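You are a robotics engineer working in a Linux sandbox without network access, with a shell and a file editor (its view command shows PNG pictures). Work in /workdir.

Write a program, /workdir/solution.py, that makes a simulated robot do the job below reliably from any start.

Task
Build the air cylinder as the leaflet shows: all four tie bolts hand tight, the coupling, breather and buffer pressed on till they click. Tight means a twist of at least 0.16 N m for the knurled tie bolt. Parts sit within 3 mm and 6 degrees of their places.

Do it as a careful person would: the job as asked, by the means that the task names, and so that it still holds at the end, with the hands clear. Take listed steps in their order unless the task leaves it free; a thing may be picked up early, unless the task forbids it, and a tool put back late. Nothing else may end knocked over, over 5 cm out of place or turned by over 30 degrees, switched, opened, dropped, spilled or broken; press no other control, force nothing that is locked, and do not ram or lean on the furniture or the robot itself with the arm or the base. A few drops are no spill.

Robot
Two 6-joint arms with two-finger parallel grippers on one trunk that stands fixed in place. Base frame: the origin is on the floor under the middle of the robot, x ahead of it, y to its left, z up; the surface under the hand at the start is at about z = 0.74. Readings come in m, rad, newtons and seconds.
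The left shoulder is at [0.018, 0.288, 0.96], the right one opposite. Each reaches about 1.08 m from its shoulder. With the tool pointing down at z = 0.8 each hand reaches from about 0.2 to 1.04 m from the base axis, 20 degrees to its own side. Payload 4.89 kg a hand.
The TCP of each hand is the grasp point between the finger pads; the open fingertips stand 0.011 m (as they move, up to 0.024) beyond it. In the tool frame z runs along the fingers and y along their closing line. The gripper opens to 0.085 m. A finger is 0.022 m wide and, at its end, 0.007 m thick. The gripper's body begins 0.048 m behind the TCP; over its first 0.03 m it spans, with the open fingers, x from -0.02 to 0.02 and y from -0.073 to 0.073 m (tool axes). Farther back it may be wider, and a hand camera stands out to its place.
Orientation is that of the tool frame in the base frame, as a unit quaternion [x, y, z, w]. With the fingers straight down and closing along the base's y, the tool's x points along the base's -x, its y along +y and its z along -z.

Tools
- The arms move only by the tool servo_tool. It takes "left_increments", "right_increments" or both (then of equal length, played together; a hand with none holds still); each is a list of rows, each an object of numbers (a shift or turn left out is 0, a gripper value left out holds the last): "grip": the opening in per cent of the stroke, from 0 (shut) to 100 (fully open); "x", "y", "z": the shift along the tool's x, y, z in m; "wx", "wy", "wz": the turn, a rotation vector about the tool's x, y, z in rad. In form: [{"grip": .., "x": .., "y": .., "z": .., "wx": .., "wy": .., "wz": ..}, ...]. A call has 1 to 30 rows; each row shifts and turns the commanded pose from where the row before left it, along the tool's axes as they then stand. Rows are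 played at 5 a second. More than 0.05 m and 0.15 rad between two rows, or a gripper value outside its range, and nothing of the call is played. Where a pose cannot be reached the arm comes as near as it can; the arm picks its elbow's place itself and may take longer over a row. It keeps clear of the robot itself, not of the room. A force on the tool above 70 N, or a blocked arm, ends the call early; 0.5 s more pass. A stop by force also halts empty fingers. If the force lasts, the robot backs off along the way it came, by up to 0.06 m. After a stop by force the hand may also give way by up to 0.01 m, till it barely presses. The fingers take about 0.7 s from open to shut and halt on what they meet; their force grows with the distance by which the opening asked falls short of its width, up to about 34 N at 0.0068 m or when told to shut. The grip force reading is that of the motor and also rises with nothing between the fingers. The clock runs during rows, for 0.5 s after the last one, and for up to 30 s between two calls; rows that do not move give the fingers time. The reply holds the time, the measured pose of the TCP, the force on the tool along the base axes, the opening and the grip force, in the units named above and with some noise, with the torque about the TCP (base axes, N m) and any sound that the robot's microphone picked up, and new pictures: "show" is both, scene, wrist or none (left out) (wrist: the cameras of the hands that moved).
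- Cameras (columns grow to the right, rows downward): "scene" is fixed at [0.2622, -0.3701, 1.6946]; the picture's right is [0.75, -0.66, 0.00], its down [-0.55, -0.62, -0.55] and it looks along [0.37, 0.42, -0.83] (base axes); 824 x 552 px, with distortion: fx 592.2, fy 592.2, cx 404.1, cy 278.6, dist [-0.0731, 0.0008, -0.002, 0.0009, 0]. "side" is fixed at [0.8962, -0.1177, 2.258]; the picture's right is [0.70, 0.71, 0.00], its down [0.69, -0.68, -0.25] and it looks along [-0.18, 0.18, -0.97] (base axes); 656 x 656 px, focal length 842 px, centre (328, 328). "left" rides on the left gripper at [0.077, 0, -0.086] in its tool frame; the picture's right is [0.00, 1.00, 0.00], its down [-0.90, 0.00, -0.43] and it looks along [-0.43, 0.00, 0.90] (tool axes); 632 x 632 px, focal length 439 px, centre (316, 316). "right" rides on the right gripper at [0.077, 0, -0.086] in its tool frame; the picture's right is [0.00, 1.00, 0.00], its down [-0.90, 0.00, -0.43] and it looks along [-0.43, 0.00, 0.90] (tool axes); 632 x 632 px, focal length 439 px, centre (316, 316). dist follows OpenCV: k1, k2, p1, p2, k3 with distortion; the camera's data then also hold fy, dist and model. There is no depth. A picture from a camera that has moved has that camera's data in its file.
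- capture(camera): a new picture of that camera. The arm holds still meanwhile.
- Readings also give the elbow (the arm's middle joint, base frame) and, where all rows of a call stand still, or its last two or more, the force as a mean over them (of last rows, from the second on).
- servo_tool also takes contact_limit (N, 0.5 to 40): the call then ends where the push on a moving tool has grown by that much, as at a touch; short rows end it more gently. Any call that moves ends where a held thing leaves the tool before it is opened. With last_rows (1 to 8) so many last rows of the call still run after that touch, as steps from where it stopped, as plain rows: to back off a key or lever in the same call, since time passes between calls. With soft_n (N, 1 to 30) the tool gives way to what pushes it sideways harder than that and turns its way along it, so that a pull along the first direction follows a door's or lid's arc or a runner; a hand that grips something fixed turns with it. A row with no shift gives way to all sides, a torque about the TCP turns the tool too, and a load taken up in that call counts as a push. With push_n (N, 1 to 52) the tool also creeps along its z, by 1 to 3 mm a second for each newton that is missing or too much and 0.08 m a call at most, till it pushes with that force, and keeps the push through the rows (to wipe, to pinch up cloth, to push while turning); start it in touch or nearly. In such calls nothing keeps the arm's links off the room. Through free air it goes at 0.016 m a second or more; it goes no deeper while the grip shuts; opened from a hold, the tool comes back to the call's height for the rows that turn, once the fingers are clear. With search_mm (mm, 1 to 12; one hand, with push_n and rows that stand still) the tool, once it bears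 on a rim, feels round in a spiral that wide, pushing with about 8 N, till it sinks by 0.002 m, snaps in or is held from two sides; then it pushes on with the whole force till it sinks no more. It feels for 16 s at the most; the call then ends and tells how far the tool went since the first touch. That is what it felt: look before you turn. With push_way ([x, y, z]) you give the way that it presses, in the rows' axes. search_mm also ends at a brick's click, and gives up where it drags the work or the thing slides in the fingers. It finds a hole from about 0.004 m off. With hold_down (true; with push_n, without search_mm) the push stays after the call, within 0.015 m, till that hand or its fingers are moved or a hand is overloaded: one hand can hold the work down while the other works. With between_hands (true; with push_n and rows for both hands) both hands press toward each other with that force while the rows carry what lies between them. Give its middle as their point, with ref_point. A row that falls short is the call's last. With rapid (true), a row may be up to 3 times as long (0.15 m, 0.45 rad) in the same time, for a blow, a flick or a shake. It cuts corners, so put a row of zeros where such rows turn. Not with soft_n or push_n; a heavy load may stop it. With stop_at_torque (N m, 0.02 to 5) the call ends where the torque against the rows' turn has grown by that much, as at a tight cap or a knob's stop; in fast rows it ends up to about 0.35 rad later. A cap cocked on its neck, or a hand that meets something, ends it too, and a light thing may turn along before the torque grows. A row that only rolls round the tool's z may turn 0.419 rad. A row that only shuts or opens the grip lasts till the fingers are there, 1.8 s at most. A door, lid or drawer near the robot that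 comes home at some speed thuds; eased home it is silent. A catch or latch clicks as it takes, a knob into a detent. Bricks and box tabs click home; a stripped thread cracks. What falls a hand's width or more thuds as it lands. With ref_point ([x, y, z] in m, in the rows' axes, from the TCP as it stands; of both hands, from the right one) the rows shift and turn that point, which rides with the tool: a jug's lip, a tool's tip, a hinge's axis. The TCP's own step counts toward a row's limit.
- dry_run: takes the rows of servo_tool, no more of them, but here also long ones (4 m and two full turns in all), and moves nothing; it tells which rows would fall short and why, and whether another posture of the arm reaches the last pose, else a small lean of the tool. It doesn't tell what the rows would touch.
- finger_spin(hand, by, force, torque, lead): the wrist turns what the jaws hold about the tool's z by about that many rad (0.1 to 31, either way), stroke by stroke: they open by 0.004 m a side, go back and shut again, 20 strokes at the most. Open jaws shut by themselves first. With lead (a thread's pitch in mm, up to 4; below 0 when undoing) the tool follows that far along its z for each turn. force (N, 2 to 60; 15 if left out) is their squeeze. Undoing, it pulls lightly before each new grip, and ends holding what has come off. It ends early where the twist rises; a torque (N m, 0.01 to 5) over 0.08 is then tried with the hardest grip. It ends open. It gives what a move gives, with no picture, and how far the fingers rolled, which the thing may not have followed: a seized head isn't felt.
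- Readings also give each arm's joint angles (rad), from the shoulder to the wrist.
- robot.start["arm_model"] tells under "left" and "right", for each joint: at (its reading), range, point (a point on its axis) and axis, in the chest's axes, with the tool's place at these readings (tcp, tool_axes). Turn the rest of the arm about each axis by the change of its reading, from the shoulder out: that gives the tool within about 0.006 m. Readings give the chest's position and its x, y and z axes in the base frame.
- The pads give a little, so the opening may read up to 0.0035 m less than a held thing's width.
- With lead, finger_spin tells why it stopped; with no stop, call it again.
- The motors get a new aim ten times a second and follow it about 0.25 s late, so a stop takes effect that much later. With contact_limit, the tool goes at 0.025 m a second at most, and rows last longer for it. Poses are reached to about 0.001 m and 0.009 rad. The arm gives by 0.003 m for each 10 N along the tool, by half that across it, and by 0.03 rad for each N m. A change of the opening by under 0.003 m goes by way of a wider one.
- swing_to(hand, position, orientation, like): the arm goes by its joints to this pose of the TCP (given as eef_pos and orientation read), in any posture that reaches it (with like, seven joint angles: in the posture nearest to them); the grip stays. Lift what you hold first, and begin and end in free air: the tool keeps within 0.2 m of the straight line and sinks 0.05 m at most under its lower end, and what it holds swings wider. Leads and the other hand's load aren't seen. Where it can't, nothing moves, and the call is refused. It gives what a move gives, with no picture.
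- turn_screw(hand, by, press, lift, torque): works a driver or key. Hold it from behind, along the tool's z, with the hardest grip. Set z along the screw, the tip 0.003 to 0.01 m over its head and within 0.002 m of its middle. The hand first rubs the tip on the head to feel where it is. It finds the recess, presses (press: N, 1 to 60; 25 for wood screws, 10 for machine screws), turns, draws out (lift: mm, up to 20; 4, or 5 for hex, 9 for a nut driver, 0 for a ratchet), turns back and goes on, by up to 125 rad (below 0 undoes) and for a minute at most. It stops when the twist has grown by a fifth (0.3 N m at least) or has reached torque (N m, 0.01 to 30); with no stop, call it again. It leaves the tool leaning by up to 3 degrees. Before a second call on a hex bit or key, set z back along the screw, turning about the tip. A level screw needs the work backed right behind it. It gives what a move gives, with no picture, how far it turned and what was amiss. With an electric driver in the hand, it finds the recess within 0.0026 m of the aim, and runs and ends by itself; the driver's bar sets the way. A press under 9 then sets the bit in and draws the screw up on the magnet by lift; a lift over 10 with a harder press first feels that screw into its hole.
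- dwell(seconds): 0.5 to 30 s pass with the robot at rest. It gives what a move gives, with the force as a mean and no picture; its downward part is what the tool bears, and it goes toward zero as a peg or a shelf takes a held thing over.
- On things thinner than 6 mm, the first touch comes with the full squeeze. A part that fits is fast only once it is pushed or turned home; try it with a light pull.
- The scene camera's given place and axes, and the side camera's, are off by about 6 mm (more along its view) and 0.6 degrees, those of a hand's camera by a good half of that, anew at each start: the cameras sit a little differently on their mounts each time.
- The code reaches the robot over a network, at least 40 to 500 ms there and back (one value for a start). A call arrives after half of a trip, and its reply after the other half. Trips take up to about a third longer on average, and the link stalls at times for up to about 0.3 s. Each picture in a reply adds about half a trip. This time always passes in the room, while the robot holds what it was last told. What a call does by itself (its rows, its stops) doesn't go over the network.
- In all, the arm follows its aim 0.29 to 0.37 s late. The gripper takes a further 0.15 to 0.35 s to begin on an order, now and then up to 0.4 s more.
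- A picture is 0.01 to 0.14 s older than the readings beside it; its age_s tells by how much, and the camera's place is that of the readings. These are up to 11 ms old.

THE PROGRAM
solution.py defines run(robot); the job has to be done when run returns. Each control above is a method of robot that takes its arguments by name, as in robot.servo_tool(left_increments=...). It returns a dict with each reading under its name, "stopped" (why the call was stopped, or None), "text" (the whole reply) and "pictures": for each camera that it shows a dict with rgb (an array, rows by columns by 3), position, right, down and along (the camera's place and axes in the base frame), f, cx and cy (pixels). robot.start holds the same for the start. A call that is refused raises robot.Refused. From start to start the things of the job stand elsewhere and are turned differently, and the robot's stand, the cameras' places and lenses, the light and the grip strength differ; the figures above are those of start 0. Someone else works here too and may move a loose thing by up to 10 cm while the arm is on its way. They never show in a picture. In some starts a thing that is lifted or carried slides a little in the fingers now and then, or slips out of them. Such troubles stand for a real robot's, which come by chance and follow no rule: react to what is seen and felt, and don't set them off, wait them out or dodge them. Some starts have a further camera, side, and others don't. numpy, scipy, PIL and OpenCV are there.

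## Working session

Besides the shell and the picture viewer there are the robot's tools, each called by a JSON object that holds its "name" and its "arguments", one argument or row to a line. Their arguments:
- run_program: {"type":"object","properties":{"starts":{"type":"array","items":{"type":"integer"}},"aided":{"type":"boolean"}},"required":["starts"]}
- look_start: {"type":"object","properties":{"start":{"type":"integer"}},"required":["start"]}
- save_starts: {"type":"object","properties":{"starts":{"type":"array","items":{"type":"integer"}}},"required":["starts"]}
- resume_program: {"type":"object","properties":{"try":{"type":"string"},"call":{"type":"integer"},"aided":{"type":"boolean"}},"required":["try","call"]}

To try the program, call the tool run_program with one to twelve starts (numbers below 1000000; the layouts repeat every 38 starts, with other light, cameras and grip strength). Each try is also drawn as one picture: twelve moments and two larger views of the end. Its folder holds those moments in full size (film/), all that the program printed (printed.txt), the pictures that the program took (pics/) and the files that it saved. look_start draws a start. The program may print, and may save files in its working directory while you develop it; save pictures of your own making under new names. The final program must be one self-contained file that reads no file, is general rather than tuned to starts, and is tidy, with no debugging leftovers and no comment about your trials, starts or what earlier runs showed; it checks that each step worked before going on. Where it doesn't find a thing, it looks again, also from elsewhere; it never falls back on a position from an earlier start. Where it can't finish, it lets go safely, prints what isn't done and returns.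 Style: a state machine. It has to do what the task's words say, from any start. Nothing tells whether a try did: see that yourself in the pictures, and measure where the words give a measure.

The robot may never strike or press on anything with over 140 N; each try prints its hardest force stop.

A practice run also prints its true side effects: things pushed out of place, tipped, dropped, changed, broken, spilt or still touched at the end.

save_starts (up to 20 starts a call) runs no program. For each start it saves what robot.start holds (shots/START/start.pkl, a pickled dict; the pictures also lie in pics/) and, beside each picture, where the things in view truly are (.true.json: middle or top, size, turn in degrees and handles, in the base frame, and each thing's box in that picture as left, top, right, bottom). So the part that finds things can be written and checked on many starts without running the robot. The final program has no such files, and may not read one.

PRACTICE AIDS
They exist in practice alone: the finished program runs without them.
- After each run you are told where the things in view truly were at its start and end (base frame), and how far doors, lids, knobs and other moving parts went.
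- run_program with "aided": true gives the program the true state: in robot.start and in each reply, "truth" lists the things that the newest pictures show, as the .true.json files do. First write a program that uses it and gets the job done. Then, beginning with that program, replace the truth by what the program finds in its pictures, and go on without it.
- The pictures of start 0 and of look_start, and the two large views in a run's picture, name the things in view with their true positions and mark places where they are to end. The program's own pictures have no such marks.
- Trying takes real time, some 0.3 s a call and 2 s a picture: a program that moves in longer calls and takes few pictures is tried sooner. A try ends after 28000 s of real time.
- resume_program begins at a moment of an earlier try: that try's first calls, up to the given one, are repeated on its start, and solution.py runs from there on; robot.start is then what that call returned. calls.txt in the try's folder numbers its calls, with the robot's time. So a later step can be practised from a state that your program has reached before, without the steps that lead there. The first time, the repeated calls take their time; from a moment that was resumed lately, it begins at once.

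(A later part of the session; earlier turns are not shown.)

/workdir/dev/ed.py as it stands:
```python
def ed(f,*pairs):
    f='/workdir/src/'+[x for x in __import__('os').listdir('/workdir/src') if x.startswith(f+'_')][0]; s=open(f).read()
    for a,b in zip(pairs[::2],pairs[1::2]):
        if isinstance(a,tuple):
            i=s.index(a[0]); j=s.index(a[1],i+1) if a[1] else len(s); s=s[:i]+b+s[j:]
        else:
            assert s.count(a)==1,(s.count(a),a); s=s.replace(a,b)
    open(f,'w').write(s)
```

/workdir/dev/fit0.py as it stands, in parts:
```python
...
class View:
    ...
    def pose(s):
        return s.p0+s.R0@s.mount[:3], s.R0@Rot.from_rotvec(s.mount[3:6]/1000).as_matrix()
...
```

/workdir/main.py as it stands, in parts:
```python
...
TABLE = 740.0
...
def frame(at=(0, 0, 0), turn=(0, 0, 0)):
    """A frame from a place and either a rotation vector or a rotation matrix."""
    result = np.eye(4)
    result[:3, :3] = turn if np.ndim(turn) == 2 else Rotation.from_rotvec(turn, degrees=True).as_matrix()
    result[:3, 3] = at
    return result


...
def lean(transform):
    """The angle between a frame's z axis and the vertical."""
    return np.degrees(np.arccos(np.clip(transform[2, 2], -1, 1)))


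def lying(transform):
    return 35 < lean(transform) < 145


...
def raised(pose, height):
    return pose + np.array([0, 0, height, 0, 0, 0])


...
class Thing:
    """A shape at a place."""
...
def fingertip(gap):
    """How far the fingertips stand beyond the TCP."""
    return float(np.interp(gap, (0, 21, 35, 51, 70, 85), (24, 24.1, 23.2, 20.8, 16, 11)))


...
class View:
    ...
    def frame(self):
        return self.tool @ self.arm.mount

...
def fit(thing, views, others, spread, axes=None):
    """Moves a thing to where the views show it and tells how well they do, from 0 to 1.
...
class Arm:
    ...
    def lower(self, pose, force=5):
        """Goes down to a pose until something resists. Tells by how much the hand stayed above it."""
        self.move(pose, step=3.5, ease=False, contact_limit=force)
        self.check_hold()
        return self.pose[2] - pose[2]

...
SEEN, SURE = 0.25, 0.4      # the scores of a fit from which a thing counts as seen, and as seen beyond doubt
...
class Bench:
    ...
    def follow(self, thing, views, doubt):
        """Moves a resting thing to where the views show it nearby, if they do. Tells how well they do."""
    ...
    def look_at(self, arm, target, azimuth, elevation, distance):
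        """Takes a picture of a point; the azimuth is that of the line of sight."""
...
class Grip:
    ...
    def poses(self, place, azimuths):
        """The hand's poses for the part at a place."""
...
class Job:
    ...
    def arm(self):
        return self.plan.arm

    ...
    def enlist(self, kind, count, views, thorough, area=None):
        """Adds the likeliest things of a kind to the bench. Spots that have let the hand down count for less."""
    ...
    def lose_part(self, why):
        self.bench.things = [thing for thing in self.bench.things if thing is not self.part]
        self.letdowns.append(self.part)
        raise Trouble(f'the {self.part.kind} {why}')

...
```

{"name": "run_program", "arguments": {
  "starts": [0,1,2,3,9,10,13,16,24,27],
  "aided": true
}}

```text
start 0: the program ran to its end; ended at 1234 s after 473 calls; force stops 0; side effects: none; picture: runs/017_start0/film.png
truly, at the start (base frame, m): cushion ring middle [0.692, -0.249, 0.766], turned -84.0 degrees; cylinder barrel middle [0.652, 0.037, 0.782], turned -165.0 degrees; piston middle [0.641, 0.288, 0.798], turned -4.0 degrees; stop tube middle [0.671, 0.462, 0.751], turned 80.0 degrees; return spring middle [0.675, 0.383, 0.767], turned 155.0 degrees; cylinder head middle [0.817, 0.457, 0.755], turned -24.0 degrees; rod bush middle [0.894, -0.043, 0.748], turned 3.0 degrees; knurled tie bolt middle [0.816, -0.161, 0.81], turned -96.0 degrees; knurled tie bolt middle [0.813, -0.211, 0.81], turned -96.0 degrees; knurled tie bolt middle [0.807, -0.263, 0.81], turned -96.0 degrees; knurled tie bolt middle [0.802, -0.311, 0.81], turned -96.0 degrees; inlet coupling middle [0.671, -0.051, 0.758], turned 125.0 degrees; breather middle [0.65, -0.378, 0.755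], turned 5.0 degrees; rod buffer middle [0.766, -0.088, 0.748], turned -147.0 degrees; fittings board middle [0.689, -0.224, 0.754], turned -84.0 degrees; bolt stand middle [0.809, -0.237, 0.765], turned -96.0 degrees
truly, at the end (base frame, m): cushion ring middle [0.697, -0.247, 0.767], turned -82.0 degrees; cylinder barrel middle [0.652, 0.037, 0.782], turned -165.0 degrees; piston middle [0.641, 0.288, 0.798], turned -4.0 degrees; stop tube middle [0.671, 0.462, 0.751], turned 80.0 degrees; return spring middle [0.675, 0.383, 0.767], turned 155.0 degrees; cylinder head middle [0.817, 0.457, 0.755], turned -24.0 degrees; rod bush middle [0.894, -0.043, 0.748], turned 3.0 degrees; knurled tie bolt middle [0.816, -0.161, 0.81], turned -96.0 degrees; knurled tie bolt middle [0.813, -0.211, 0.81], turned -96.0 degrees; knurled tie bolt middle [0.807, -0.263, 0.81], turned -96.0 degrees; knurled tie bolt middle [0.802, -0.311, 0.81], turned -96.0 degrees; inlet coupling middle [0.751, 0.05, 0.773], turned 144.0 degrees; breather middle [0.65, -0.378, 0.755], turned 5.0 degrees; rod buffer middle [0.766, -0.088, 0.748], turned -147.0 degrees; fittings board middle [0.689, -0.224, 0.754], turned -84.0 degrees; bolt stand middle [0.809, -0.237, 0.765], turned -96.0 degrees
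Setback: the ring does not go in
Setback: the ring does not go in
Setback: the ring is no longer where it was
Setback: the ring is no longer where it was
Setback: the ring is no longer where it was
Setback: the ring is no longer where it was
Setback: the ring is no longer where it was
Setback: the ring is no longer where it was
Setback: the ring is no longer where it was
Setback: the ring is no longer where it was
Not done: fitting the ring, fitting the barrel, fitting the piston, fitting the tube, fitting the spring, fitting the head, fitting the bush, fitting the bolt, fitting the bolt, fitting the bolt, fitting the bolt, fitting the breather, fitting the buffer, tightening the tie bolts

start 1: the program ran to its end; ended at 1087 s after 469 calls; force stops 0; side effects: none; picture: runs/017_start1/film.png
truly, at the start (base frame, m): cushion ring middle [0.769, -0.275, 0.766], turned -93.0 degrees; cylinder barrel middle [0.703, 0.402, 0.782], turned -153.0 degrees; piston middle [0.788, 0.334, 0.798], turned 154.0 degrees; stop tube middle [0.768, 0.16, 0.751], turned -148.0 degrees; return spring middle [0.713, 0.176, 0.767], turned 149.0 degrees; cylinder head middle [0.932, 0.155, 0.755], turned -175.0 degrees; rod bush middle [0.98, -0.252, 0.748], turned 82.0 degrees; knurled tie bolt middle [0.863, -0.171, 0.81], turned -87.0 degrees; knurled tie bolt middle [0.867, -0.221, 0.81], turned -87.0 degrees; knurled tie bolt middle [0.869, -0.273, 0.81], turned -87.0 degrees; knurled tie bolt middle [0.871, -0.321, 0.81], turned -87.0 degrees; inlet coupling middle [0.707, -0.016, 0.758], turned 60.0 degrees; breather middle [0.682, -0.392, 0.755], turned -68.0 degrees; rod buffer middle [0.83, 0.178, 0.748], turned -174.0 degrees; cylinder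 base middle [0.85, 0.0, 0.758], turned -90.0 degrees; fittings board middle [0.77, -0.25, 0.754], turned -93.0 degrees
truly, at the end (base frame, m): cushion ring middle [0.775, -0.274, 0.767], turned -89.0 degrees; cylinder barrel middle [0.703, 0.402, 0.782], turned -153.0 degrees; piston middle [0.788, 0.334, 0.798], turned 154.0 degrees; stop tube middle [0.768, 0.16, 0.751], turned -148.0 degrees; return spring middle [0.713, 0.176, 0.767], turned 149.0 degrees; cylinder head middle [0.932, 0.155, 0.755], turned -175.0 degrees; rod bush middle [0.98, -0.252, 0.748], turned 82.0 degrees; knurled tie bolt middle [0.863, -0.171, 0.81], turned -87.0 degrees; knurled tie bolt middle [0.867, -0.221, 0.81], turned -87.0 degrees; knurled tie bolt middle [0.869, -0.273, 0.81], turned -87.0 degrees; knurled tie bolt middle [0.871, -0.321, 0.81], turned -87.0 degrees; inlet coupling middle [0.801, 0.0, 0.773], turned 50.0 degrees; breather middle [0.682, -0.392, 0.755], turned -68.0 degrees; rod buffer middle [0.83, 0.178, 0.748], turned -174.0 degrees; fittings board middle [0.77, -0.25, 0.754], turned -93.0 degrees
Setback: the ring does not go in
Setback: the ring does not go in
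Setback: the ring is no longer where it was
Setback: the ring is no longer where it was
Setback: the ring is no longer where it was
Setback: the ring is no longer where it was
Setback: the ring is no longer where it was
Setback: the ring is no longer where it was
Setback: the ring is no longer where it was
Setback: the ring is no longer where it was
Not done: fitting the ring, fitting the barrel, fitting the piston, fitting the tube, fitting the spring, fitting the head, fitting the bush, fitting the bolt, fitting the bolt, fitting the bolt, fitting the bolt, fitting the breather, fitting the buffer, tightening the tie bolts

start 2: the program ran to its end; ended at 1040 s after 465 calls; force stops 0; side effects: none; picture: runs/017_start2/film.png
truly, at the start (base frame, m): cushion ring middle [0.774, -0.442, 0.766], turned -95.0 degrees; cylinder barrel middle [0.715, 0.041, 0.782], turned -111.0 degrees; piston middle [0.726, 0.176, 0.798], turned -11.0 degrees; stop tube middle [0.896, 0.014, 0.751], turned -159.0 degrees; return spring middle [0.805, 0.244, 0.767], turned 158.0 degrees; cylinder head middle [1.025, 0.115, 0.755], turned -93.0 degrees; rod bush middle [0.673, -0.31, 0.748], turned -145.0 degrees; knurled tie bolt middle [0.949, -0.329, 0.81], turned -106.0 degrees; knurled tie bolt middle [0.937, -0.378, 0.81], turned -106.0 degrees; knurled tie bolt middle [0.923, -0.429, 0.81], turned -106.0 degrees; knurled tie bolt middle [0.91, -0.474, 0.81], turned -106.0 degrees; inlet coupling middle [0.956, -0.205, 0.758], turned 158.0 degrees; breather middle [0.863, -0.574, 0.755], turned -85.0 degrees; rod buffer middle [0.82, 0.019, 0.748], turned 92.0 degrees; fittings board middle [0.776, -0.418, 0.754], turned -95.0 degrees; cylinder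 base middle [0.85, -0.1, 0.758], turned -90.0 degrees
truly, at the end (base frame, m): cushion ring middle [0.777, -0.443, 0.769], turned -92.0 degrees; cylinder barrel middle [0.715, 0.041, 0.782], turned -111.0 degrees; piston middle [0.726, 0.176, 0.798], turned -11.0 degrees; stop tube middle [0.896, 0.014, 0.751], turned -159.0 degrees; return spring middle [0.805, 0.244, 0.767], turned 158.0 degrees; cylinder head middle [1.025, 0.115, 0.755], turned -93.0 degrees; rod bush middle [0.673, -0.31, 0.748], turned -145.0 degrees; knurled tie bolt middle [0.949, -0.329, 0.81], turned -106.0 degrees; knurled tie bolt middle [0.937, -0.378, 0.81], turned -106.0 degrees; knurled tie bolt middle [0.923, -0.429, 0.81], turned -106.0 degrees; knurled tie bolt middle [0.91, -0.474, 0.81], turned -106.0 degrees; inlet coupling middle [0.801, -0.1, 0.773], turned 166.0 degrees; breather middle [0.863, -0.574, 0.755], turned -85.0 degrees; rod buffer middle [0.82, 0.019, 0.748], turned 92.0 degrees; fittings board middle [0.776, -0.418, 0.754], turned -95.0 degrees
Setback: the ring does not go in
Setback: the ring does not go in
Setback: the ring is not under the hand
Setback: the ring is not under the hand
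Setback: the ring is not under the hand
Setback: the ring is not under the hand
Setback: the ring is not under the hand
Setback: the ring is not under the hand
Setback: the ring is not under the hand
Setback: the ring is not under the hand
Not done: fitting the ring, fitting the barrel, fitting the piston, fitting the tube, fitting the spring, fitting the head, fitting the bush, fitting the bolt, fitting the bolt, fitting the bolt, fitting the bolt, fitting the breather, fitting the buffer, tightening the tie bolts

start 3: the program ran to its end; ended at 1176 s after 481 calls; force stops 0; side effects: none; picture: runs/017_start3/film.png
truly, at the start (base frame, m): cushion ring middle [0.741, -0.196, 0.766], turned -86.0 degrees; cylinder barrel middle [0.805, 0.41, 0.782], turned -136.0 degrees; piston middle [0.729, 0.245, 0.798], turned 138.0 degrees; stop tube middle [0.958, 0.232, 0.751], turned -96.0 degrees; return spring middle [0.813, 0.565, 0.767], turned 50.0 degrees; cylinder head middle [0.947, 0.454, 0.755], turned -153.0 degrees; rod bush middle [0.908, -0.036, 0.748], turned 45.0 degrees; knurled tie bolt middle [0.894, -0.123, 0.81], turned -101.0 degrees; knurled tie bolt middle [0.886, -0.173, 0.81], turned -101.0 degrees; knurled tie bolt middle [0.875, -0.224, 0.81], turned -101.0 degrees; knurled tie bolt middle [0.866, -0.271, 0.81], turned -101.0 degrees; inlet coupling middle [0.969, -0.218, 0.758], turned 131.0 degrees; breather middle [0.659, -0.167, 0.755], turned -121.0 degrees; rod buffer middle [0.819, 0.226, 0.748], turned -76.0 degrees; fittings board middle [0.739, -0.171, 0.754], turned -86.0 degrees; cylinder base middle [0.85, 0.1, 0.758], turned -90.0 degrees
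truly, at the end (base frame, m): cushion ring middle [0.747, -0.198, 0.767], turned -91.0 degrees; cylinder barrel middle [0.805, 0.41, 0.782], turned -136.0 degrees; piston middle [0.729, 0.245, 0.798], turned 138.0 degrees; stop tube middle [0.958, 0.232, 0.751], turned -96.0 degrees; return spring middle [0.813, 0.565, 0.767], turned 50.0 degrees; cylinder head middle [0.947, 0.454, 0.755], turned -153.0 degrees; rod bush middle [0.908, -0.036, 0.748], turned 45.0 degrees; knurled tie bolt middle [0.894, -0.123, 0.81], turned -101.0 degrees; knurled tie bolt middle [0.886, -0.173, 0.81], turned -101.0 degrees; knurled tie bolt middle [0.875, -0.224, 0.81], turned -101.0 degrees; knurled tie bolt middle [0.866, -0.271, 0.81], turned -101.0 degrees; inlet coupling middle [0.801, 0.1, 0.773], turned 101.0 degrees; breather middle [0.659, -0.167, 0.755], turned -121.0 degrees; rod buffer middle [0.819, 0.226, 0.748], turned -76.0 degrees; fittings board middle [0.739, -0.171, 0.754], turned -86.0 degrees
Setback: the ring does not go in
Setback: the ring does not go in
Setback: the ring is not under the hand
Setback: the ring is not under the hand
Setback: the ring is not under the hand
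Setback: the ring is not under the hand
Setback: the ring is not under the hand
Setback: the ring is not under the hand
Setback: the ring is not under the hand
Setback: the ring is not under the hand
Not done: fitting the ring, fitting the barrel, fitting the piston, fitting the tube, fitting the spring, fitting the head, fitting the bush, fitting the bolt, fitting the bolt, fitting the bolt, fitting the bolt, fitting the breather, fitting the buffer, tightening the tie bolts

start 9: the program ran to its end; ended at 1193 s after 479 calls; force stops 0; side effects: none; picture: runs/017_start9/film.png
truly, at the start (base frame, m): cushion ring middle [0.822, -0.406, 0.766], turned -94.0 degrees; cylinder barrel middle [0.913, 0.181, 0.782], turned -20.0 degrees; piston middle [0.821, 0.122, 0.798], turned 31.0 degrees; stop tube middle [0.741, 0.327, 0.751], turned -91.0 degrees; return spring middle [0.763, 0.28, 0.767], turned -139.0 degrees; cylinder head middle [1.1, 0.273, 0.755], turned 89.0 degrees; rod bush middle [0.785, -0.147, 0.748], turned 122.0 degrees; knurled tie bolt middle [0.925, -0.304, 0.81], turned -93.0 degrees; knurled tie bolt middle [0.924, -0.354, 0.81], turned -93.0 degrees; knurled tie bolt middle [0.922, -0.406, 0.81], turned -93.0 degrees; knurled tie bolt middle [0.92, -0.454, 0.81], turned -93.0 degrees; inlet coupling middle [0.731, 0.003, 0.758], turned 68.0 degrees; breather middle [0.736, -0.139, 0.755], turned -146.0 degrees; rod buffer middle [0.961, -0.22, 0.748], turned 99.0 degrees; fittings board middle [0.824, -0.381, 0.754], turned -94.0 degrees
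truly, at the end (base frame, m): cushion ring middle [0.828, -0.406, 0.767], turned -91.0 degrees; cylinder barrel middle [0.913, 0.181, 0.782], turned -20.0 degrees; piston middle [0.821, 0.122, 0.798], turned 31.0 degrees; stop tube middle [0.741, 0.327, 0.751], turned -91.0 degrees; return spring middle [0.763, 0.28, 0.767], turned -139.0 degrees; cylinder head middle [1.1, 0.273, 0.755], turned 89.0 degrees; rod bush middle [0.785, -0.147, 0.748], turned 122.0 degrees; knurled tie bolt middle [0.925, -0.304, 0.81], turned -93.0 degrees; knurled tie bolt middle [0.924, -0.354, 0.81], turned -93.0 degrees; knurled tie bolt middle [0.922, -0.406, 0.81], turned -93.0 degrees; knurled tie bolt middle [0.92, -0.454, 0.81], turned -93.0 degrees; inlet coupling middle [0.851, -0.05, 0.773], turned 59.0 degrees; breather middle [0.736, -0.139, 0.755], turned -146.0 degrees; rod buffer middle [0.961, -0.22, 0.748], turned 99.0 degrees; fittings board middle [0.823, -0.381, 0.754], turned -94.0 degrees
Setback: the ring does not go in
Setback: the ring does not go in
Setback: the ring is no longer where it was
Setback: the ring is no longer where it was
Setback: the ring is no longer where it was
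Setback: the ring is no longer where it was
Setback: the ring is no longer where it was
Setback: the ring is no longer where it was
Setback: the ring is no longer where it was
Setback: the ring is no longer where it was
Not done: fitting the ring, fitting the barrel, fitting the piston, fitting the tube, fitting the spring, fitting the head, fitting the bush, fitting the bolt, fitting the bolt, fitting the bolt, fitting the bolt, fitting the breather, fitting the buffer, tightening the tie bolts

start 10: the program ran to its end; ended at 1070 s after 440 calls; force stops 0; side effects: none; picture: runs/017_start10/film.png
truly, at the start (base frame, m): cushion ring middle [0.741, -0.235, 0.766], turned -87.0 degrees; cylinder barrel middle [0.85, 0.568, 0.782], turned -18.0 degrees; piston middle [0.939, 0.234, 0.798], turned -56.0 degrees; stop tube middle [0.674, 0.226, 0.751], turned -85.0 degrees; return spring middle [0.803, 0.328, 0.767], turned 132.0 degrees; cylinder head middle [0.896, 0.335, 0.755], turned -121.0 degrees; rod bush middle [0.931, -0.056, 0.748], turned 125.0 degrees; knurled tie bolt middle [0.878, -0.157, 0.81], turned -100.0 degrees; knurled tie bolt middle [0.87, -0.207, 0.81], turned -100.0 degrees; knurled tie bolt middle [0.861, -0.258, 0.81], turned -100.0 degrees; knurled tie bolt middle [0.852, -0.305, 0.81], turned -100.0 degrees; inlet coupling middle [0.766, -0.04, 0.758], turned 44.0 degrees; breather middle [1.002, 0.02, 0.755], turned 9.0 degrees; rod buffer middle [0.703, 0.123, 0.748], turned 125.0 degrees; fittings board middle [0.74, -0.21, 0.754], turned -87.0 degrees; cylinder base middle [0.85, 0.1, 0.758], turned -90.0 degrees
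truly, at the end (base frame, m): cushion ring middle [0.746, -0.232, 0.767], turned -82.0 degrees; cylinder barrel middle [0.85, 0.568, 0.782], turned -18.0 degrees; piston middle [0.939, 0.234, 0.798], turned -56.0 degrees; stop tube middle [0.674, 0.226, 0.751], turned -85.0 degrees; return spring middle [0.803, 0.328, 0.767], turned 132.0 degrees; cylinder head middle [0.896, 0.335, 0.755], turned -121.0 degrees; rod bush middle [0.931, -0.056, 0.748], turned 125.0 degrees; knurled tie bolt middle [0.878, -0.157, 0.81], turned -100.0 degrees; knurled tie bolt middle [0.87, -0.207, 0.81], turned -100.0 degrees; knurled tie bolt middle [0.861, -0.258, 0.81], turned -100.0 degrees; knurled tie bolt middle [0.852, -0.305, 0.81], turned -100.0 degrees; inlet coupling middle [0.801, 0.1, 0.773], turned 34.0 degrees; breather middle [1.002, 0.02, 0.755], turned 9.0 degrees; rod buffer middle [0.703, 0.123, 0.748], turned 125.0 degrees; fittings board middle [0.74, -0.21, 0.754], turned -87.0 degrees
Setback: the ring does not go in
Setback: the ring does not go in
Setback: the ring is no longer where it was
Setback: the ring is no longer where it was
Setback: the ring is no longer where it was
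Setback: the ring is no longer where it was
Setback: the ring is no longer where it was
Setback: the ring is no longer where it was
Setback: the ring is no longer where it was
Setback: the ring is no longer where it was
Not done: fitting the ring, fitting the barrel, fitting the piston, fitting the tube, fitting the spring, fitting the head, fitting the bush, fitting the bolt, fitting the bolt, fitting the bolt, fitting the bolt, fitting the breather, fitting the buffer, tightening the tie bolts

start 13: the program ran to its end; ended at 1174 s after 508 calls; force stops 0; side effects: none; picture: runs/017_start13/film.png
truly, at the start (base frame, m): cushion ring middle [0.693, -0.122, 0.766], turned -89.0 degrees; cylinder barrel middle [0.625, 0.377, 0.782], turned 21.0 degrees; piston middle [0.87, 0.383, 0.798], turned -60.0 degrees; stop tube middle [0.652, 0.19, 0.751], turned 65.0 degrees; return spring middle [0.715, 0.504, 0.767], turned -54.0 degrees; cylinder head middle [0.953, 0.493, 0.755], turned -42.0 degrees; rod bush middle [0.825, -0.219, 0.748], turned 177.0 degrees; knurled tie bolt middle [0.826, -0.002, 0.81], turned -92.0 degrees; knurled tie bolt middle [0.826, -0.052, 0.81], turned -92.0 degrees; knurled tie bolt middle [0.823, -0.104, 0.81], turned -92.0 degrees; knurled tie bolt middle [0.822, -0.152, 0.81], turned -92.0 degrees; inlet coupling middle [0.913, 0.174, 0.758], turned -5.0 degrees; breather middle [0.912, 0.031, 0.755], turned 39.0 degrees; rod buffer middle [0.654, 0.265, 0.748], turned 39.0 degrees; fittings board middle [0.693, -0.097, 0.754], turned -89.0 degrees; bolt stand middle [0.824, -0.078, 0.765], turned -92.0 degrees
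truly, at the end (base frame, m): cushion ring middle [0.698, -0.126, 0.767], turned -94.0 degrees; cylinder barrel middle [0.625, 0.377, 0.782], turned 21.0 degrees; piston middle [0.87, 0.383, 0.798], turned -60.0 degrees; stop tube middle [0.652, 0.19, 0.751], turned 65.0 degrees; return spring middle [0.715, 0.504, 0.767], turned -54.0 degrees; cylinder head middle [0.953, 0.493, 0.755], turned -42.0 degrees; rod bush middle [0.825, -0.219, 0.748], turned 177.0 degrees; knurled tie bolt middle [0.826, -0.002, 0.81], turned -92.0 degrees; knurled tie bolt middle [0.826, -0.052, 0.81], turned -92.0 degrees; knurled tie bolt middle [0.823, -0.104, 0.81], turned -92.0 degrees; knurled tie bolt middle [0.822, -0.152, 0.81], turned -92.0 degrees; inlet coupling middle [0.752, 0.2, 0.773], turned -9.0 degrees; breather middle [0.912, 0.031, 0.755], turned 39.0 degrees; rod buffer middle [0.654, 0.265, 0.748], turned 39.0 degrees; fittings board middle [0.693, -0.097, 0.754], turned -89.0 degrees; cylinder base middle [0.8, 0.2, 0.758], turned -90.0 degrees
Setback: the ring does not go in
Setback: the ring does not go in
Setback: the ring is not under the hand
Setback: the ring is not under the hand
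Setback: the ring is not under the hand
Setback: the ring is not under the hand
Setback: the ring is not under the hand
Setback: the ring is not under the hand
Setback: the ring is not under the hand
Setback: the ring is not under the hand
Not done: fitting the ring, fitting the barrel, fitting the piston, fitting the tube, fitting the spring, fitting the head, fitting the bush, fitting the bolt, fitting the bolt, fitting the bolt, fitting the bolt, fitting the breather, fitting the buffer, tightening the tie bolts

start 16: the program ran to its end; ended at 1081 s after 470 calls; force stops 0; side effects: none; picture: runs/017_start16/film.png
truly, at the start (base frame, m): cushion ring middle [0.666, -0.272, 0.766], turned -86.0 degrees; cylinder barrel middle [0.691, 0.239, 0.782], turned 137.0 degrees; piston middle [0.826, 0.39, 0.798], turned -134.0 degrees; stop tube middle [0.755, 0.208, 0.751], turned -4.0 degrees; return spring middle [0.627, 0.485, 0.767], turned 143.0 degrees; cylinder head middle [0.664, 0.053, 0.755], turned -26.0 degrees; rod bush middle [0.907, -0.348, 0.748], turned -97.0 degrees; knurled tie bolt middle [0.822, -0.15, 0.81], turned -95.0 degrees; knurled tie bolt middle [0.82, -0.2, 0.81], turned -95.0 degrees; knurled tie bolt middle [0.815, -0.252, 0.81], turned -95.0 degrees; knurled tie bolt middle [0.812, -0.3, 0.81], turned -95.0 degrees; inlet coupling middle [0.952, -0.24, 0.758], turned 92.0 degrees; breather middle [0.689, -0.034, 0.755], turned 19.0 degrees; rod buffer middle [0.786, -0.363, 0.748], turned 98.0 degrees; fittings board middle [0.664, -0.247, 0.754], turned -86.0 degrees; cylinder base middle [0.8, 0.05, 0.758], turned -90.0 degrees
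truly, at the end (base frame, m): cushion ring middle [0.671, -0.27, 0.767], turned -85.0 degrees; cylinder barrel middle [0.691, 0.239, 0.782], turned 137.0 degrees; piston middle [0.826, 0.39, 0.798], turned -134.0 degrees; stop tube middle [0.755, 0.208, 0.751], turned -4.0 degrees; return spring middle [0.627, 0.485, 0.767], turned 143.0 degrees; cylinder head middle [0.664, 0.053, 0.755], turned -26.0 degrees; rod bush middle [0.907, -0.348, 0.748], turned -97.0 degrees; knurled tie bolt middle [0.822, -0.15, 0.81], turned -95.0 degrees; knurled tie bolt middle [0.82, -0.2, 0.81], turned -95.0 degrees; knurled tie bolt middle [0.815, -0.252, 0.81], turned -95.0 degrees; knurled tie bolt middle [0.812, -0.3, 0.81], turned -95.0 degrees; inlet coupling middle [0.751, 0.05, 0.773], turned 101.0 degrees; breather middle [0.689, -0.034, 0.755], turned 19.0 degrees; rod buffer middle [0.786, -0.363, 0.748], turned 98.0 degrees; fittings board middle [0.664, -0.247, 0.754], turned -86.0 degrees; bolt stand middle [0.817, -0.226, 0.765], turned -95.0 degrees
Setback: the ring does not go in
Setback: the ring does not go in
Setback: the ring is no longer where it was
Setback: the ring is no longer where it was
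Setback: the ring is no longer where it was
Setback: the ring is no longer where it was
Setback: the ring is no longer where it was
Setback: the ring is no longer where it was
Setback: the ring is no longer where it was
Setback: the ring is no longer where it was
Not done: fitting the ring, fitting the barrel, fitting the piston, fitting the tube, fitting the spring, fitting the head, fitting the bush, fitting the bolt, fitting the bolt, fitting the bolt, fitting the bolt, fitting the breather, fitting the buffer, tightening the tie bolts

start 24: the program ran to its end; ended at 1202 s after 504 calls; force stops 0; side effects: none; picture: runs/017_start24/film.png
truly, at the start (base frame, m): cushion ring middle [0.738, -0.052, 0.766], turned -103.0 degrees; cylinder barrel middle [0.795, 0.505, 0.782], turned -166.0 degrees; piston middle [0.698, 0.445, 0.798], turned 178.0 degrees; stop tube middle [0.947, 0.214, 0.751], turned -66.0 degrees; return spring middle [0.833, 0.361, 0.767], turned 89.0 degrees; cylinder head middle [0.658, 0.326, 0.755], turned 179.0 degrees; rod bush middle [0.809, -0.223, 0.748], turned -177.0 degrees; knurled tie bolt middle [0.864, 0.013, 0.81], turned -93.0 degrees; knurled tie bolt middle [0.863, -0.037, 0.81], turned -93.0 degrees; knurled tie bolt middle [0.86, -0.089, 0.81], turned -93.0 degrees; knurled tie bolt middle [0.857, -0.137, 0.81], turned -93.0 degrees; inlet coupling middle [0.844, 0.082, 0.758], turned 11.0 degrees; breather middle [0.851, -0.216, 0.755], turned 130.0 degrees; rod buffer middle [0.661, 0.13, 0.748], turned 170.0 degrees; cylinder base middle [0.8, 0.2, 0.758], turned -90.0 degrees; fittings board middle [0.744, -0.028, 0.754], turned -103.0 degrees
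truly, at the end (base frame, m): cushion ring middle [0.744, -0.056, 0.767], turned -108.0 degrees; cylinder barrel middle [0.795, 0.505, 0.782], turned -166.0 degrees; piston middle [0.698, 0.445, 0.798], turned 178.0 degrees; stop tube middle [0.947, 0.214, 0.751], turned -66.0 degrees; return spring middle [0.833, 0.361, 0.767], turned 89.0 degrees; cylinder head middle [0.658, 0.326, 0.755], turned 179.0 degrees; rod bush middle [0.809, -0.223, 0.748], turned -177.0 degrees; knurled tie bolt middle [0.864, 0.013, 0.81], turned -93.0 degrees; knurled tie bolt middle [0.863, -0.037, 0.81], turned -93.0 degrees; knurled tie bolt middle [0.86, -0.089, 0.81], turned -93.0 degrees; knurled tie bolt middle [0.857, -0.137, 0.81], turned -93.0 degrees; inlet coupling middle [0.751, 0.2, 0.773], turned 11.0 degrees; breather middle [0.851, -0.216, 0.755], turned 130.0 degrees; rod buffer middle [0.661, 0.13, 0.748], turned 170.0 degrees; cylinder base middle [0.8, 0.2, 0.758], turned -90.0 degrees
Setback: the ring does not go in
Setback: the ring does not go in
Setback: the ring is not under the hand
Setback: the ring is not under the hand
Setback: the ring is not under the hand
Setback: the ring is not under the hand
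Setback: the ring is not under the hand
Setback: the ring is not under the hand
Setback: the ring is not under the hand
Setback: the ring is not under the hand
Not done: fitting the ring, fitting the barrel, fitting the piston, fitting the tube, fitting the spring, fitting the head, fitting the bush, fitting the bolt, fitting the bolt, fitting the bolt, fitting the bolt, fitting the breather, fitting the buffer, tightening the tie bolts

start 27: the program ran to its end; ended at 1326 s after 466 calls; force stops 0; side effects: none; picture: runs/017_start27/film.png
truly, at the start (base frame, m): cushion ring middle [0.765, -0.255, 0.766], turned -90.0 degrees; cylinder barrel middle [0.712, 0.452, 0.782], turned -75.0 degrees; piston middle [0.918, 0.2, 0.798], turned 82.0 degrees; stop tube middle [0.783, 0.21, 0.751], turned 172.0 degrees; return spring middle [0.702, 0.221, 0.767], turned -141.0 degrees; cylinder head middle [0.879, 0.361, 0.755], turned 105.0 degrees; rod bush middle [0.672, 0.0, 0.748], turned -148.0 degrees; knurled tie bolt middle [0.862, -0.122, 0.81], turned -85.0 degrees; knurled tie bolt middle [0.868, -0.172, 0.81], turned -85.0 degrees; knurled tie bolt middle [0.872, -0.224, 0.81], turned -85.0 degrees; knurled tie bolt middle [0.877, -0.271, 0.81], turned -85.0 degrees; inlet coupling middle [0.961, 0.073, 0.758], turned -73.0 degrees; breather middle [0.726, -0.04, 0.755], turned -121.0 degrees; rod buffer middle [0.697, -0.32, 0.748], turned 76.0 degrees; fittings board middle [0.765, -0.23, 0.754], turned -90.0 degrees; bolt stand middle [0.869, -0.198, 0.765], turned -85.0 degrees
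truly, at the end (base frame, m): cushion ring middle [0.771, -0.256, 0.767], turned -91.0 degrees; cylinder barrel middle [0.712, 0.452, 0.782], turned -75.0 degrees; piston middle [0.918, 0.2, 0.798], turned 82.0 degrees; stop tube middle [0.783, 0.21, 0.751], turned 172.0 degrees; return spring middle [0.702, 0.221, 0.767], turned -141.0 degrees; cylinder head middle [0.879, 0.361, 0.755], turned 105.0 degrees; rod bush middle [0.672, 0.0, 0.748], turned -148.0 degrees; knurled tie bolt middle [0.862, -0.122, 0.81], turned -85.0 degrees; knurled tie bolt middle [0.868, -0.172, 0.81], turned -85.0 degrees; knurled tie bolt middle [0.872, -0.224, 0.81], turned -85.0 degrees; knurled tie bolt middle [0.877, -0.271, 0.81], turned -85.0 degrees; inlet coupling middle [0.801, 0.05, 0.773], turned -73.0 degrees; breather middle [0.726, -0.04, 0.755], turned -121.0 degrees; rod buffer middle [0.697, -0.32, 0.748], turned 76.0 degrees; fittings board middle [0.765, -0.23, 0.754], turned -90.0 degrees
Setback: the ring does not go in
Setback: the ring does not go in
Setback: the ring is no longer where it was
Setback: the ring is no longer where it was
Setback: the ring is no longer where it was
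Setback: the ring is no longer where it was
Setback: the ring is no longer where it was
Setback: the ring is no longer where it was
Setback: the ring is no longer where it was
Setback: the ring is no longer where it was
Not done: fitting the ring, fitting the barrel, fitting the piston, fitting the tube, fitting the spring, fitting the head, fitting the bush, fitting the bolt, fitting the bolt, fitting the bolt, fitting the bolt, fitting the breather, fitting the buffer, tightening the tie bolts
```

```bash
cd /workdir; W=170 ./lg 017_start2 | awk '/INSPECT coupling/{f=1} f{print; n++} n>36{exit}'; W=170 ./lg 017_start2 | awk '/SET_DOWN/{f=1} f{print; n++} n>20{exit}'; rm -rf runs/017_start{9,10,13,24,27}/pics
```

```text
INSPECT coupling #44 t=105
 cand coupling 0.53 [956 -205 740.] L0 ERR [-0.4 -0.3 0 ] tilt 0;
APPROACH coupling #47 t=128
 plan right 5 10 20 
GRASP coupling #49 t=135
 fit2 coupling 0.51 at [955.3 -205.2 740 ] d [-0.3 0.1 0 ] lean 0.0 ERR [-0.7 -0.2 0 ] tilt 0
 #52 r cl5 [955.4 -205.4 783.6 9.9 5.1 0 ] F [0.7 0.5 -0.1] T-0.00 gap 31.0
 fit3 coupling 0.44 at [955.1 -205.2 740 ] d [-0.2 0 0 ] lean 0.0 ERR [-0.9 -0.2 0 ] tilt 0
 #59 r {} [955.1 -204.3 784.6 9.9 5 0 ] F [0.1 0.1 1 ] T0.01 gap 14.8
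CARRY coupling #60 t=150
INSERT coupling #61 t=154
 fit5 coupling 0.13 at [802 -99.2 784.2] d [1.1 0.4 -0.4] lean 1.3 ERR [0.7 -0.4 8.3] tilt 2
 fit6 coupling 0.47 at [801.7 -99.1 776 ] d [0.8 0.5 -8.6] lean 1.3 ERR [0.4 -0.3 0 ] tilt 2
 #69 r cl5 [801.9 -99.7 813.5 20 3.3 -0.9] F [0.4 0.9 -1.7] T0.01 gap 14.8 r4 CONTACT
PUSH_HOME coupling #69 t=167
 #70 r {'push_n': 8} [802 -99.3 812.2 20 3.3 -0.9] F [-1.7 -0.6 6.5] T-0.03 gap 14.8
 #71 r {'push_n': 13} [802.1 -99.4 808.7 20 3.3 -0.9] F [-2.2 -1 10.7] T-0.03 gap 14.8 heard: snap
RELEASE coupling #71 t=171
VERIFY coupling #73 t=174
 fit8 coupling 0.51 at [801.5 -99.7 755.6] d [1 0.3 0.6] lean 0.4 ERR [0.4 0.3 0.6] tilt 2
INSPECT ring #76 t=179
 cand ring 0.72 [777 -443 758.] L0 ERR [3 -0.8 -5.5] tilt 0; 0.66 [774 -443 764.] L0 ERR [0.4 -0.7 0.5] tilt 0;
APPROACH ring #79 t=188
 plan right 0 0 20 
GRASP ring #81 t=193
 fit13 ring 0.59 at [777.1 -442.5 758 ] d [0.1 0.3 0 ] lean 0.0 ERR [3.1 -0.5 -5.5] tilt 0
 #84 r cl5 [776.8 -442.8 781.1 0.2 0.2 -0 ] F [0 -0.5 0.6] T0.01 gap 48.4
 fit14 ring 0.40 at [777.5 -442.4 758 ] d [0.4 0.1 0 ] lean 0.0 ERR [3.5 -0.4 -5.5] tilt 0
 #90 r {} [777.5 -442.2 781.9 0.2 0.2 -0 ] F [0.1 -0 0 ] T-0.01 gap 32.3
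CARRY ring #91 t=208
INSERT ring #92 t=213
 fit16 ring 0.50 at [854.2 -100.3 795.4] d [-0.3 -0.2 1.7] lean 3.5 ERR [3 0.6 -5.1] tilt 2
 fit17 ring 0.66 at [851.2 -101.2 799.8] d [-3.4 -1.1 6.1] lean 1.5 ERR [0.2 -0.2 -0.7] tilt 2
 #98 r cl5 [857.4 -99.4 795.9 20.2 2 -0.8] F [-0.2 0.5 0.8] T-0.00 gap 32.3 r2 CONTACT
 fit19 ring 0.69 at [854.8 -100.4 781.3] d [0.1 0.1 -0.2] lean 0.7 ERR [-0.2 -0.4 -0.2] tilt 2
 fit20 ring 0.69 at [854.8 -100.3 781.3] d [0.1 0.1 -0.2] lean 0.6 ERR [-0.2 -0.4 -0.2] tilt 2
 #103 r cl5 [857.8 -98.9 796.1 19.7 1.4 -1.2] F [0.2 -0.5 -0.3] T0.01 gap 32.3 r2 CONTACT
SET_DOWN ring #148 t=298
 fit39 ring 0.55 at [774.7 -442.2 815.3] d [0.2 0 -0.4] lean 2.0 ERR [-0.2 -0.3 -0.2] tilt 2
 fit40 ring 0.58 at [775.8 -442.2 813.9] d [1.3 0.1 -1.8] lean 2.1 ERR [0.7 -0.3 -1.6] tilt 2
 #155 r cl3 [780.3 -442.3 786.1 0.1 1.1 -2.2] F [0.3 0 0.5] T-0.00 gap 31.4 r13 CONTACT
INSPECT ring #158 t=317
 cand ring 0.38 [776 -442 764.] L0 ERR [-0.9 0.6 -2.5] tilt 19;
APPROACH ring #165 t=336
 plan right 0 0 20 
GRASP ring #167 t=343
 fit46 ring 0.34 at [779.6 -442.7 764 ] d [3.5 -0.3 0 ] lean 0.0 ERR [2.6 0.3 -2.5] tilt 19
 #170 r cl5 [779.1 -443.3 786.4 0 -0 0 ] F [0.4 -0.1 0.6] T-0.02 gap 48.5
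 fit47 ring 0.22 at [781 -443.9 764 ] d [1.4 -1.1 0 ] lean 0.0 ERR [4 -0.9 -2.5] tilt 19
!! TROUBLE Trouble('the ring is not under the hand')
RECOVER ring #171 t=349
SURVEY ring #175 t=357
TAKE_STOCK ring #200 t=409
 cand ring 0.52 [777 -443 764.] L0 ERR [0.3 0.2 -2.5] tilt 19; 0.39 [778 -442 758.] L0 ERR [0.6 1.4 -8.5] tilt 19;
INSPECT ring #200 t=409
 cand ring 0.40 [776 -442 764.] L0 ERR [-0.8 0.7 -2.5] tilt 19;
APPROACH ring #207 t=432
 plan right 0 0 20 
```

```bash
cd /workdir/dev; python - <<'E'
from ed import ed
ed('f',
("        if lying(self.part.frame) or self.setbacks[self.step]:","        if kind == 'head':"),
'''        unchanged = bench.follow(self.part, views, 2) > 0.9 * SURE and norm(self.part.middle - spot) < 4
        if not unchanged or lean(self.part.frame) > 3 or self.setbacks[self.step]:
            views += [bench.look_at(arm, spot, azimuth + turn, 58, 240) for turn in (-70, 70)]
            bench.things.remove(self.part)
            found = self.enlist(kind, 1, views, True, spot[:2] + np.array([[-22], [22]]))
            if not found:
                self.lose_part('is no longer where it was')
            self.part = found[0]
            fit_either(self.part, views, bench.things, np.zeros(6), (2, 2, 3, 6, 6, 2), frame(self.part.middle))
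''',
('        slid = Thing(','        arm.in_hand = inv'),'''        fit_either(part, views, self.bench.things, (0.5, 0.3, 0.5, 0.5, 1, spin), (3, 0.3, 5, 0.5, 6, 3 * spin), pads)
''',
"+ [self.plan.goal[2, 3] - TABLE]\n","+ [step.seat]\n",
"                short = arm.lower(raised(over, depth - height - 2))\n",
"                short = arm.lower(raised(over, max(depth - height - 2, TABLE + step.floor - lowest_tip(over, step.width))))\n")
ed('c','def turn_to_vent','''def fit_either(thing, views, others, narrow, wide, axes):
    """Fits a thing within a narrow spread, unless it fits clearly better within a wide one."""
    others = [other for other in others if other is not thing]
    rival = Thing(thing.kind, thing.frame)
    if fit(rival, views, others, wide, axes) > 1.15 * fit(thing, views, others, narrow, axes):
        thing.frame = rival.frame


def turn_to_vent''')
ed('b','def hand_boxes','''def lowest_tip(pose, gap):
    """The height of the fingertips' lowest corner."""
    tilt = np.radians(pose[4])
    return pose[2] - fingertip(gap) * np.cos(tilt) - 11 * abs(np.sin(tilt))


def hand_boxes''')
ed('e',('            pose, tilt = poses[index], np.rad','            near = obstacles'),'            pose, lowest = poses[index], lowest_tip(poses[index], self.width)\n')
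E
cd ..; ./mk
```

```text
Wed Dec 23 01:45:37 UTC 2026
```

{"name": "run_program", "arguments": {
  "starts": [0,1,2,9],
  "aided": true
}}

```text
start 0: the program ran to its end; ended at 1714 s after 633 calls; force stops 0; side effects: none; picture: runs/018_start0/film.png
truly, at the start (base frame, m): cushion ring middle [0.692, -0.249, 0.766], turned -84.0 degrees; cylinder barrel middle [0.652, 0.037, 0.782], turned -165.0 degrees; piston middle [0.641, 0.288, 0.798], turned -4.0 degrees; stop tube middle [0.671, 0.462, 0.751], turned 80.0 degrees; return spring middle [0.675, 0.383, 0.767], turned 155.0 degrees; cylinder head middle [0.817, 0.457, 0.755], turned -24.0 degrees; rod bush middle [0.894, -0.043, 0.748], turned 3.0 degrees; knurled tie bolt middle [0.816, -0.161, 0.81], turned -96.0 degrees; knurled tie bolt middle [0.813, -0.211, 0.81], turned -96.0 degrees; knurled tie bolt middle [0.807, -0.263, 0.81], turned -96.0 degrees; knurled tie bolt middle [0.802, -0.311, 0.81], turned -96.0 degrees; inlet coupling middle [0.671, -0.051, 0.758], turned 125.0 degrees; breather middle [0.65, -0.378, 0.755], turned 5.0 degrees; rod buffer middle [0.766, -0.088, 0.748], turned -147.0 degrees; fittings board middle [0.689, -0.224, 0.754], turned -84.0 degrees; bolt stand middle [0.809, -0.237, 0.765], turned -96.0 degrees
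truly, at the end (base frame, m): cushion ring middle [0.805, 0.05, 0.775], turned -84.0 degrees; cylinder barrel middle [0.805, 0.05, 0.808], turned -156.0 degrees; piston middle [0.804, 0.05, 0.835], turned -13.0 degrees; stop tube middle [0.804, 0.05, 0.802], turned 66.0 degrees; return spring middle [0.647, 0.002, 0.755], turned 160.0 degrees; cylinder head middle [0.817, 0.457, 0.755], turned -24.0 degrees; rod bush middle [0.894, -0.043, 0.748], turned 3.0 degrees; knurled tie bolt middle [0.816, -0.161, 0.81], turned -96.0 degrees; knurled tie bolt middle [0.813, -0.211, 0.81], turned -96.0 degrees; knurled tie bolt middle [0.807, -0.263, 0.81], turned -96.0 degrees; knurled tie bolt middle [0.802, -0.311, 0.81], turned -96.0 degrees; inlet coupling middle [0.751, 0.05, 0.773], turned 145.0 degrees; breather middle [0.65, -0.378, 0.755], turned 5.0 degrees; rod buffer middle [0.766, -0.088, 0.748], turned -147.0 degrees; fittings board middle [0.689, -0.224, 0.754], turned -84.0 degrees; bolt stand middle [0.809, -0.237, 0.765], turned -96.0 degrees
Setback: the spring slipped out of the fingers
Setback: the spring is not in its place
Setback: the spring cannot be gripped where it is
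Setback: the spring is not under the hand
Setback: the spring is not under the hand
Setback: the spring is not under the hand
Setback: the spring is not under the hand
Setback: the spring is not under the hand
Setback: the spring is not under the hand
Setback: the spring is no longer where it was
Not done: fitting the spring, fitting the head, fitting the bush, fitting the bolt, fitting the bolt, fitting the bolt, fitting the bolt, fitting the breather, fitting the buffer, tightening the tie bolts

start 1: the program ran to its end; ended at 1600 s after 650 calls; force stops 0; side effects: none; picture: runs/018_start1/film.png
truly, at the start (base frame, m): cushion ring middle [0.769, -0.275, 0.766], turned -93.0 degrees; cylinder barrel middle [0.703, 0.402, 0.782], turned -153.0 degrees; piston middle [0.788, 0.334, 0.798], turned 154.0 degrees; stop tube middle [0.768, 0.16, 0.751], turned -148.0 degrees; return spring middle [0.713, 0.176, 0.767], turned 149.0 degrees; cylinder head middle [0.932, 0.155, 0.755], turned -175.0 degrees; rod bush middle [0.98, -0.252, 0.748], turned 82.0 degrees; knurled tie bolt middle [0.863, -0.171, 0.81], turned -87.0 degrees; knurled tie bolt middle [0.867, -0.221, 0.81], turned -87.0 degrees; knurled tie bolt middle [0.869, -0.273, 0.81], turned -87.0 degrees; knurled tie bolt middle [0.871, -0.321, 0.81], turned -87.0 degrees; inlet coupling middle [0.707, -0.016, 0.758], turned 60.0 degrees; breather middle [0.682, -0.392, 0.755], turned -68.0 degrees; rod buffer middle [0.83, 0.178, 0.748], turned -174.0 degrees; cylinder base middle [0.85, 0.0, 0.758], turned -90.0 degrees; fittings board middle [0.77, -0.25, 0.754], turned -93.0 degrees
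truly, at the end (base frame, m): cushion ring middle [0.855, 0.0, 0.775], turned -82.0 degrees; cylinder barrel middle [0.855, 0.0, 0.808], turned -174.0 degrees; piston middle [0.854, 0.0, 0.835], turned 149.0 degrees; stop tube middle [0.854, 0.001, 0.802], turned -112.0 degrees; return spring middle [0.743, 0.253, 0.755], turned 94.0 degrees; cylinder head middle [0.932, 0.155, 0.755], turned -175.0 degrees; rod bush middle [0.98, -0.252, 0.748], turned 82.0 degrees; knurled tie bolt middle [0.863, -0.171, 0.81], turned -87.0 degrees; knurled tie bolt middle [0.867, -0.221, 0.81], turned -87.0 degrees; knurled tie bolt middle [0.869, -0.273, 0.81], turned -87.0 degrees; knurled tie bolt middle [0.871, -0.321, 0.81], turned -87.0 degrees; inlet coupling middle [0.801, 0.0, 0.773], turned 51.0 degrees; breather middle [0.682, -0.392, 0.755], turned -68.0 degrees; rod buffer middle [0.83, 0.178, 0.748], turned -174.0 degrees; fittings board middle [0.77, -0.25, 0.754], turned -93.0 degrees
Setback: the spring is no longer where it was
Setback: the spring slipped out of the fingers
Setback: the spring is not under the hand
Setback: the right arm has no clear way
Setback: the right arm has no clear way
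Setback: the spring is not under the hand
Setback: the right arm has no clear way
Setback: the spring is not under the hand
Setback: the right arm has no clear way
Setback: the right arm has no clear way
Setback: the spring is not under the hand
Not done: fitting the spring, fitting the head, fitting the bush, fitting the bolt, fitting the bolt, fitting the bolt, fitting the bolt, fitting the breather, fitting the buffer, tightening the tie bolts

start 2: the program ran to its end; ended at 1806 s after 830 calls; force stops 0; side effects: none; picture: runs/018_start2/film.png
truly, at the start (base frame, m): cushion ring middle [0.774, -0.442, 0.766], turned -95.0 degrees; cylinder barrel middle [0.715, 0.041, 0.782], turned -111.0 degrees; piston middle [0.726, 0.176, 0.798], turned -11.0 degrees; stop tube middle [0.896, 0.014, 0.751], turned -159.0 degrees; return spring middle [0.805, 0.244, 0.767], turned 158.0 degrees; cylinder head middle [1.025, 0.115, 0.755], turned -93.0 degrees; rod bush middle [0.673, -0.31, 0.748], turned -145.0 degrees; knurled tie bolt middle [0.949, -0.329, 0.81], turned -106.0 degrees; knurled tie bolt middle [0.937, -0.378, 0.81], turned -106.0 degrees; knurled tie bolt middle [0.923, -0.429, 0.81], turned -106.0 degrees; knurled tie bolt middle [0.91, -0.474, 0.81], turned -106.0 degrees; inlet coupling middle [0.956, -0.205, 0.758], turned 158.0 degrees; breather middle [0.863, -0.574, 0.755], turned -85.0 degrees; rod buffer middle [0.82, 0.019, 0.748], turned 92.0 degrees; fittings board middle [0.776, -0.418, 0.754], turned -95.0 degrees; cylinder base middle [0.85, -0.1, 0.758], turned -90.0 degrees
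truly, at the end (base frame, m): cushion ring middle [0.854, -0.1, 0.774], turned -75.0 degrees; cylinder barrel middle [0.855, -0.1, 0.808], turned -133.0 degrees; piston middle [0.855, -0.1, 0.835], turned -32.0 degrees; stop tube middle [0.855, -0.099, 0.802], turned 156.0 degrees; return spring middle [0.854, -0.098, 0.818], turned 142.0 degrees; cylinder head middle [0.855, -0.1, 0.86], turned -90.0 degrees; rod bush middle [0.855, -0.1, 0.871], turned -135.0 degrees; knurled tie bolt middle [0.885, -0.07, 0.825], turned -154.0 degrees; knurled tie bolt middle [0.825, -0.13, 0.825], turned -137.0 degrees; knurled tie bolt middle [0.885, -0.13, 0.825], turned 169.0 degrees; knurled tie bolt middle [0.825, -0.07, 0.825], turned -149.0 degrees; inlet coupling middle [0.801, -0.1, 0.773], turned 168.0 degrees; breather middle [0.824, -0.1, 0.868], turned 0.0 degrees; rod buffer middle [0.855, -0.1, 0.892], turned 113.0 degrees; fittings board middle [0.776, -0.418, 0.754], turned -95.0 degrees
Setback: the spring is not under the hand
Setback: the spring is not under the hand
The air cylinder is built.

start 9: the program ran to its end; ended at 3275 s after 1385 calls; force stops 0; side effects: none; picture: runs/018_start9/film.png
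truly, at the start (base frame, m): cushion ring middle [0.822, -0.406, 0.766], turned -94.0 degrees; cylinder barrel middle [0.913, 0.181, 0.782], turned -20.0 degrees; piston middle [0.821, 0.122, 0.798], turned 31.0 degrees; stop tube middle [0.741, 0.327, 0.751], turned -91.0 degrees; return spring middle [0.763, 0.28, 0.767], turned -139.0 degrees; cylinder head middle [1.1, 0.273, 0.755], turned 89.0 degrees; rod bush middle [0.785, -0.147, 0.748], turned 122.0 degrees; knurled tie bolt middle [0.925, -0.304, 0.81], turned -93.0 degrees; knurled tie bolt middle [0.924, -0.354, 0.81], turned -93.0 degrees; knurled tie bolt middle [0.922, -0.406, 0.81], turned -93.0 degrees; knurled tie bolt middle [0.92, -0.454, 0.81], turned -93.0 degrees; inlet coupling middle [0.731, 0.003, 0.758], turned 68.0 degrees; breather middle [0.736, -0.139, 0.755], turned -146.0 degrees; rod buffer middle [0.961, -0.22, 0.748], turned 99.0 degrees; fittings board middle [0.824, -0.381, 0.754], turned -94.0 degrees
truly, at the end (base frame, m): cushion ring middle [0.905, -0.051, 0.774], turned -75.0 degrees; cylinder barrel middle [0.906, -0.051, 0.808], turned -21.0 degrees; piston middle [0.906, -0.051, 0.835], turned 11.0 degrees; stop tube middle [0.906, -0.051, 0.802], turned -68.0 degrees; return spring middle [0.907, -0.05, 0.818], turned -156.0 degrees; cylinder head middle [0.906, -0.051, 0.86], turned -91.0 degrees; rod bush middle [0.906, -0.051, 0.871], turned 122.0 degrees; knurled tie bolt middle [0.936, -0.022, 0.825], turned -158.0 degrees; knurled tie bolt middle [0.875, -0.081, 0.825], turned -133.0 degrees; knurled tie bolt middle [0.935, -0.082, 0.825], turned 176.0 degrees; knurled tie bolt middle [0.876, -0.021, 0.825], turned -90.0 degrees; inlet coupling middle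 [0.851, -0.05, 0.773], turned 57.0 degrees; breather middle [0.875, -0.05, 0.868], turned -90.0 degrees; rod buffer middle [0.9, -0.255, 0.748], turned 66.0 degrees; fittings board middle [0.824, -0.381, 0.754], turned -94.0 degrees
Setback: the barrel slipped out of the fingers
Setback: the bolt slipped out of the fingers
Setback: the buffer slipped out of the fingers
Setback: the buffer does not go in
Setback: the buffer does not go in
Setback: the buffer does not go in
Setback: the buffer does not go in
Setback: the buffer does not go in
Not done: fitting the buffer
```

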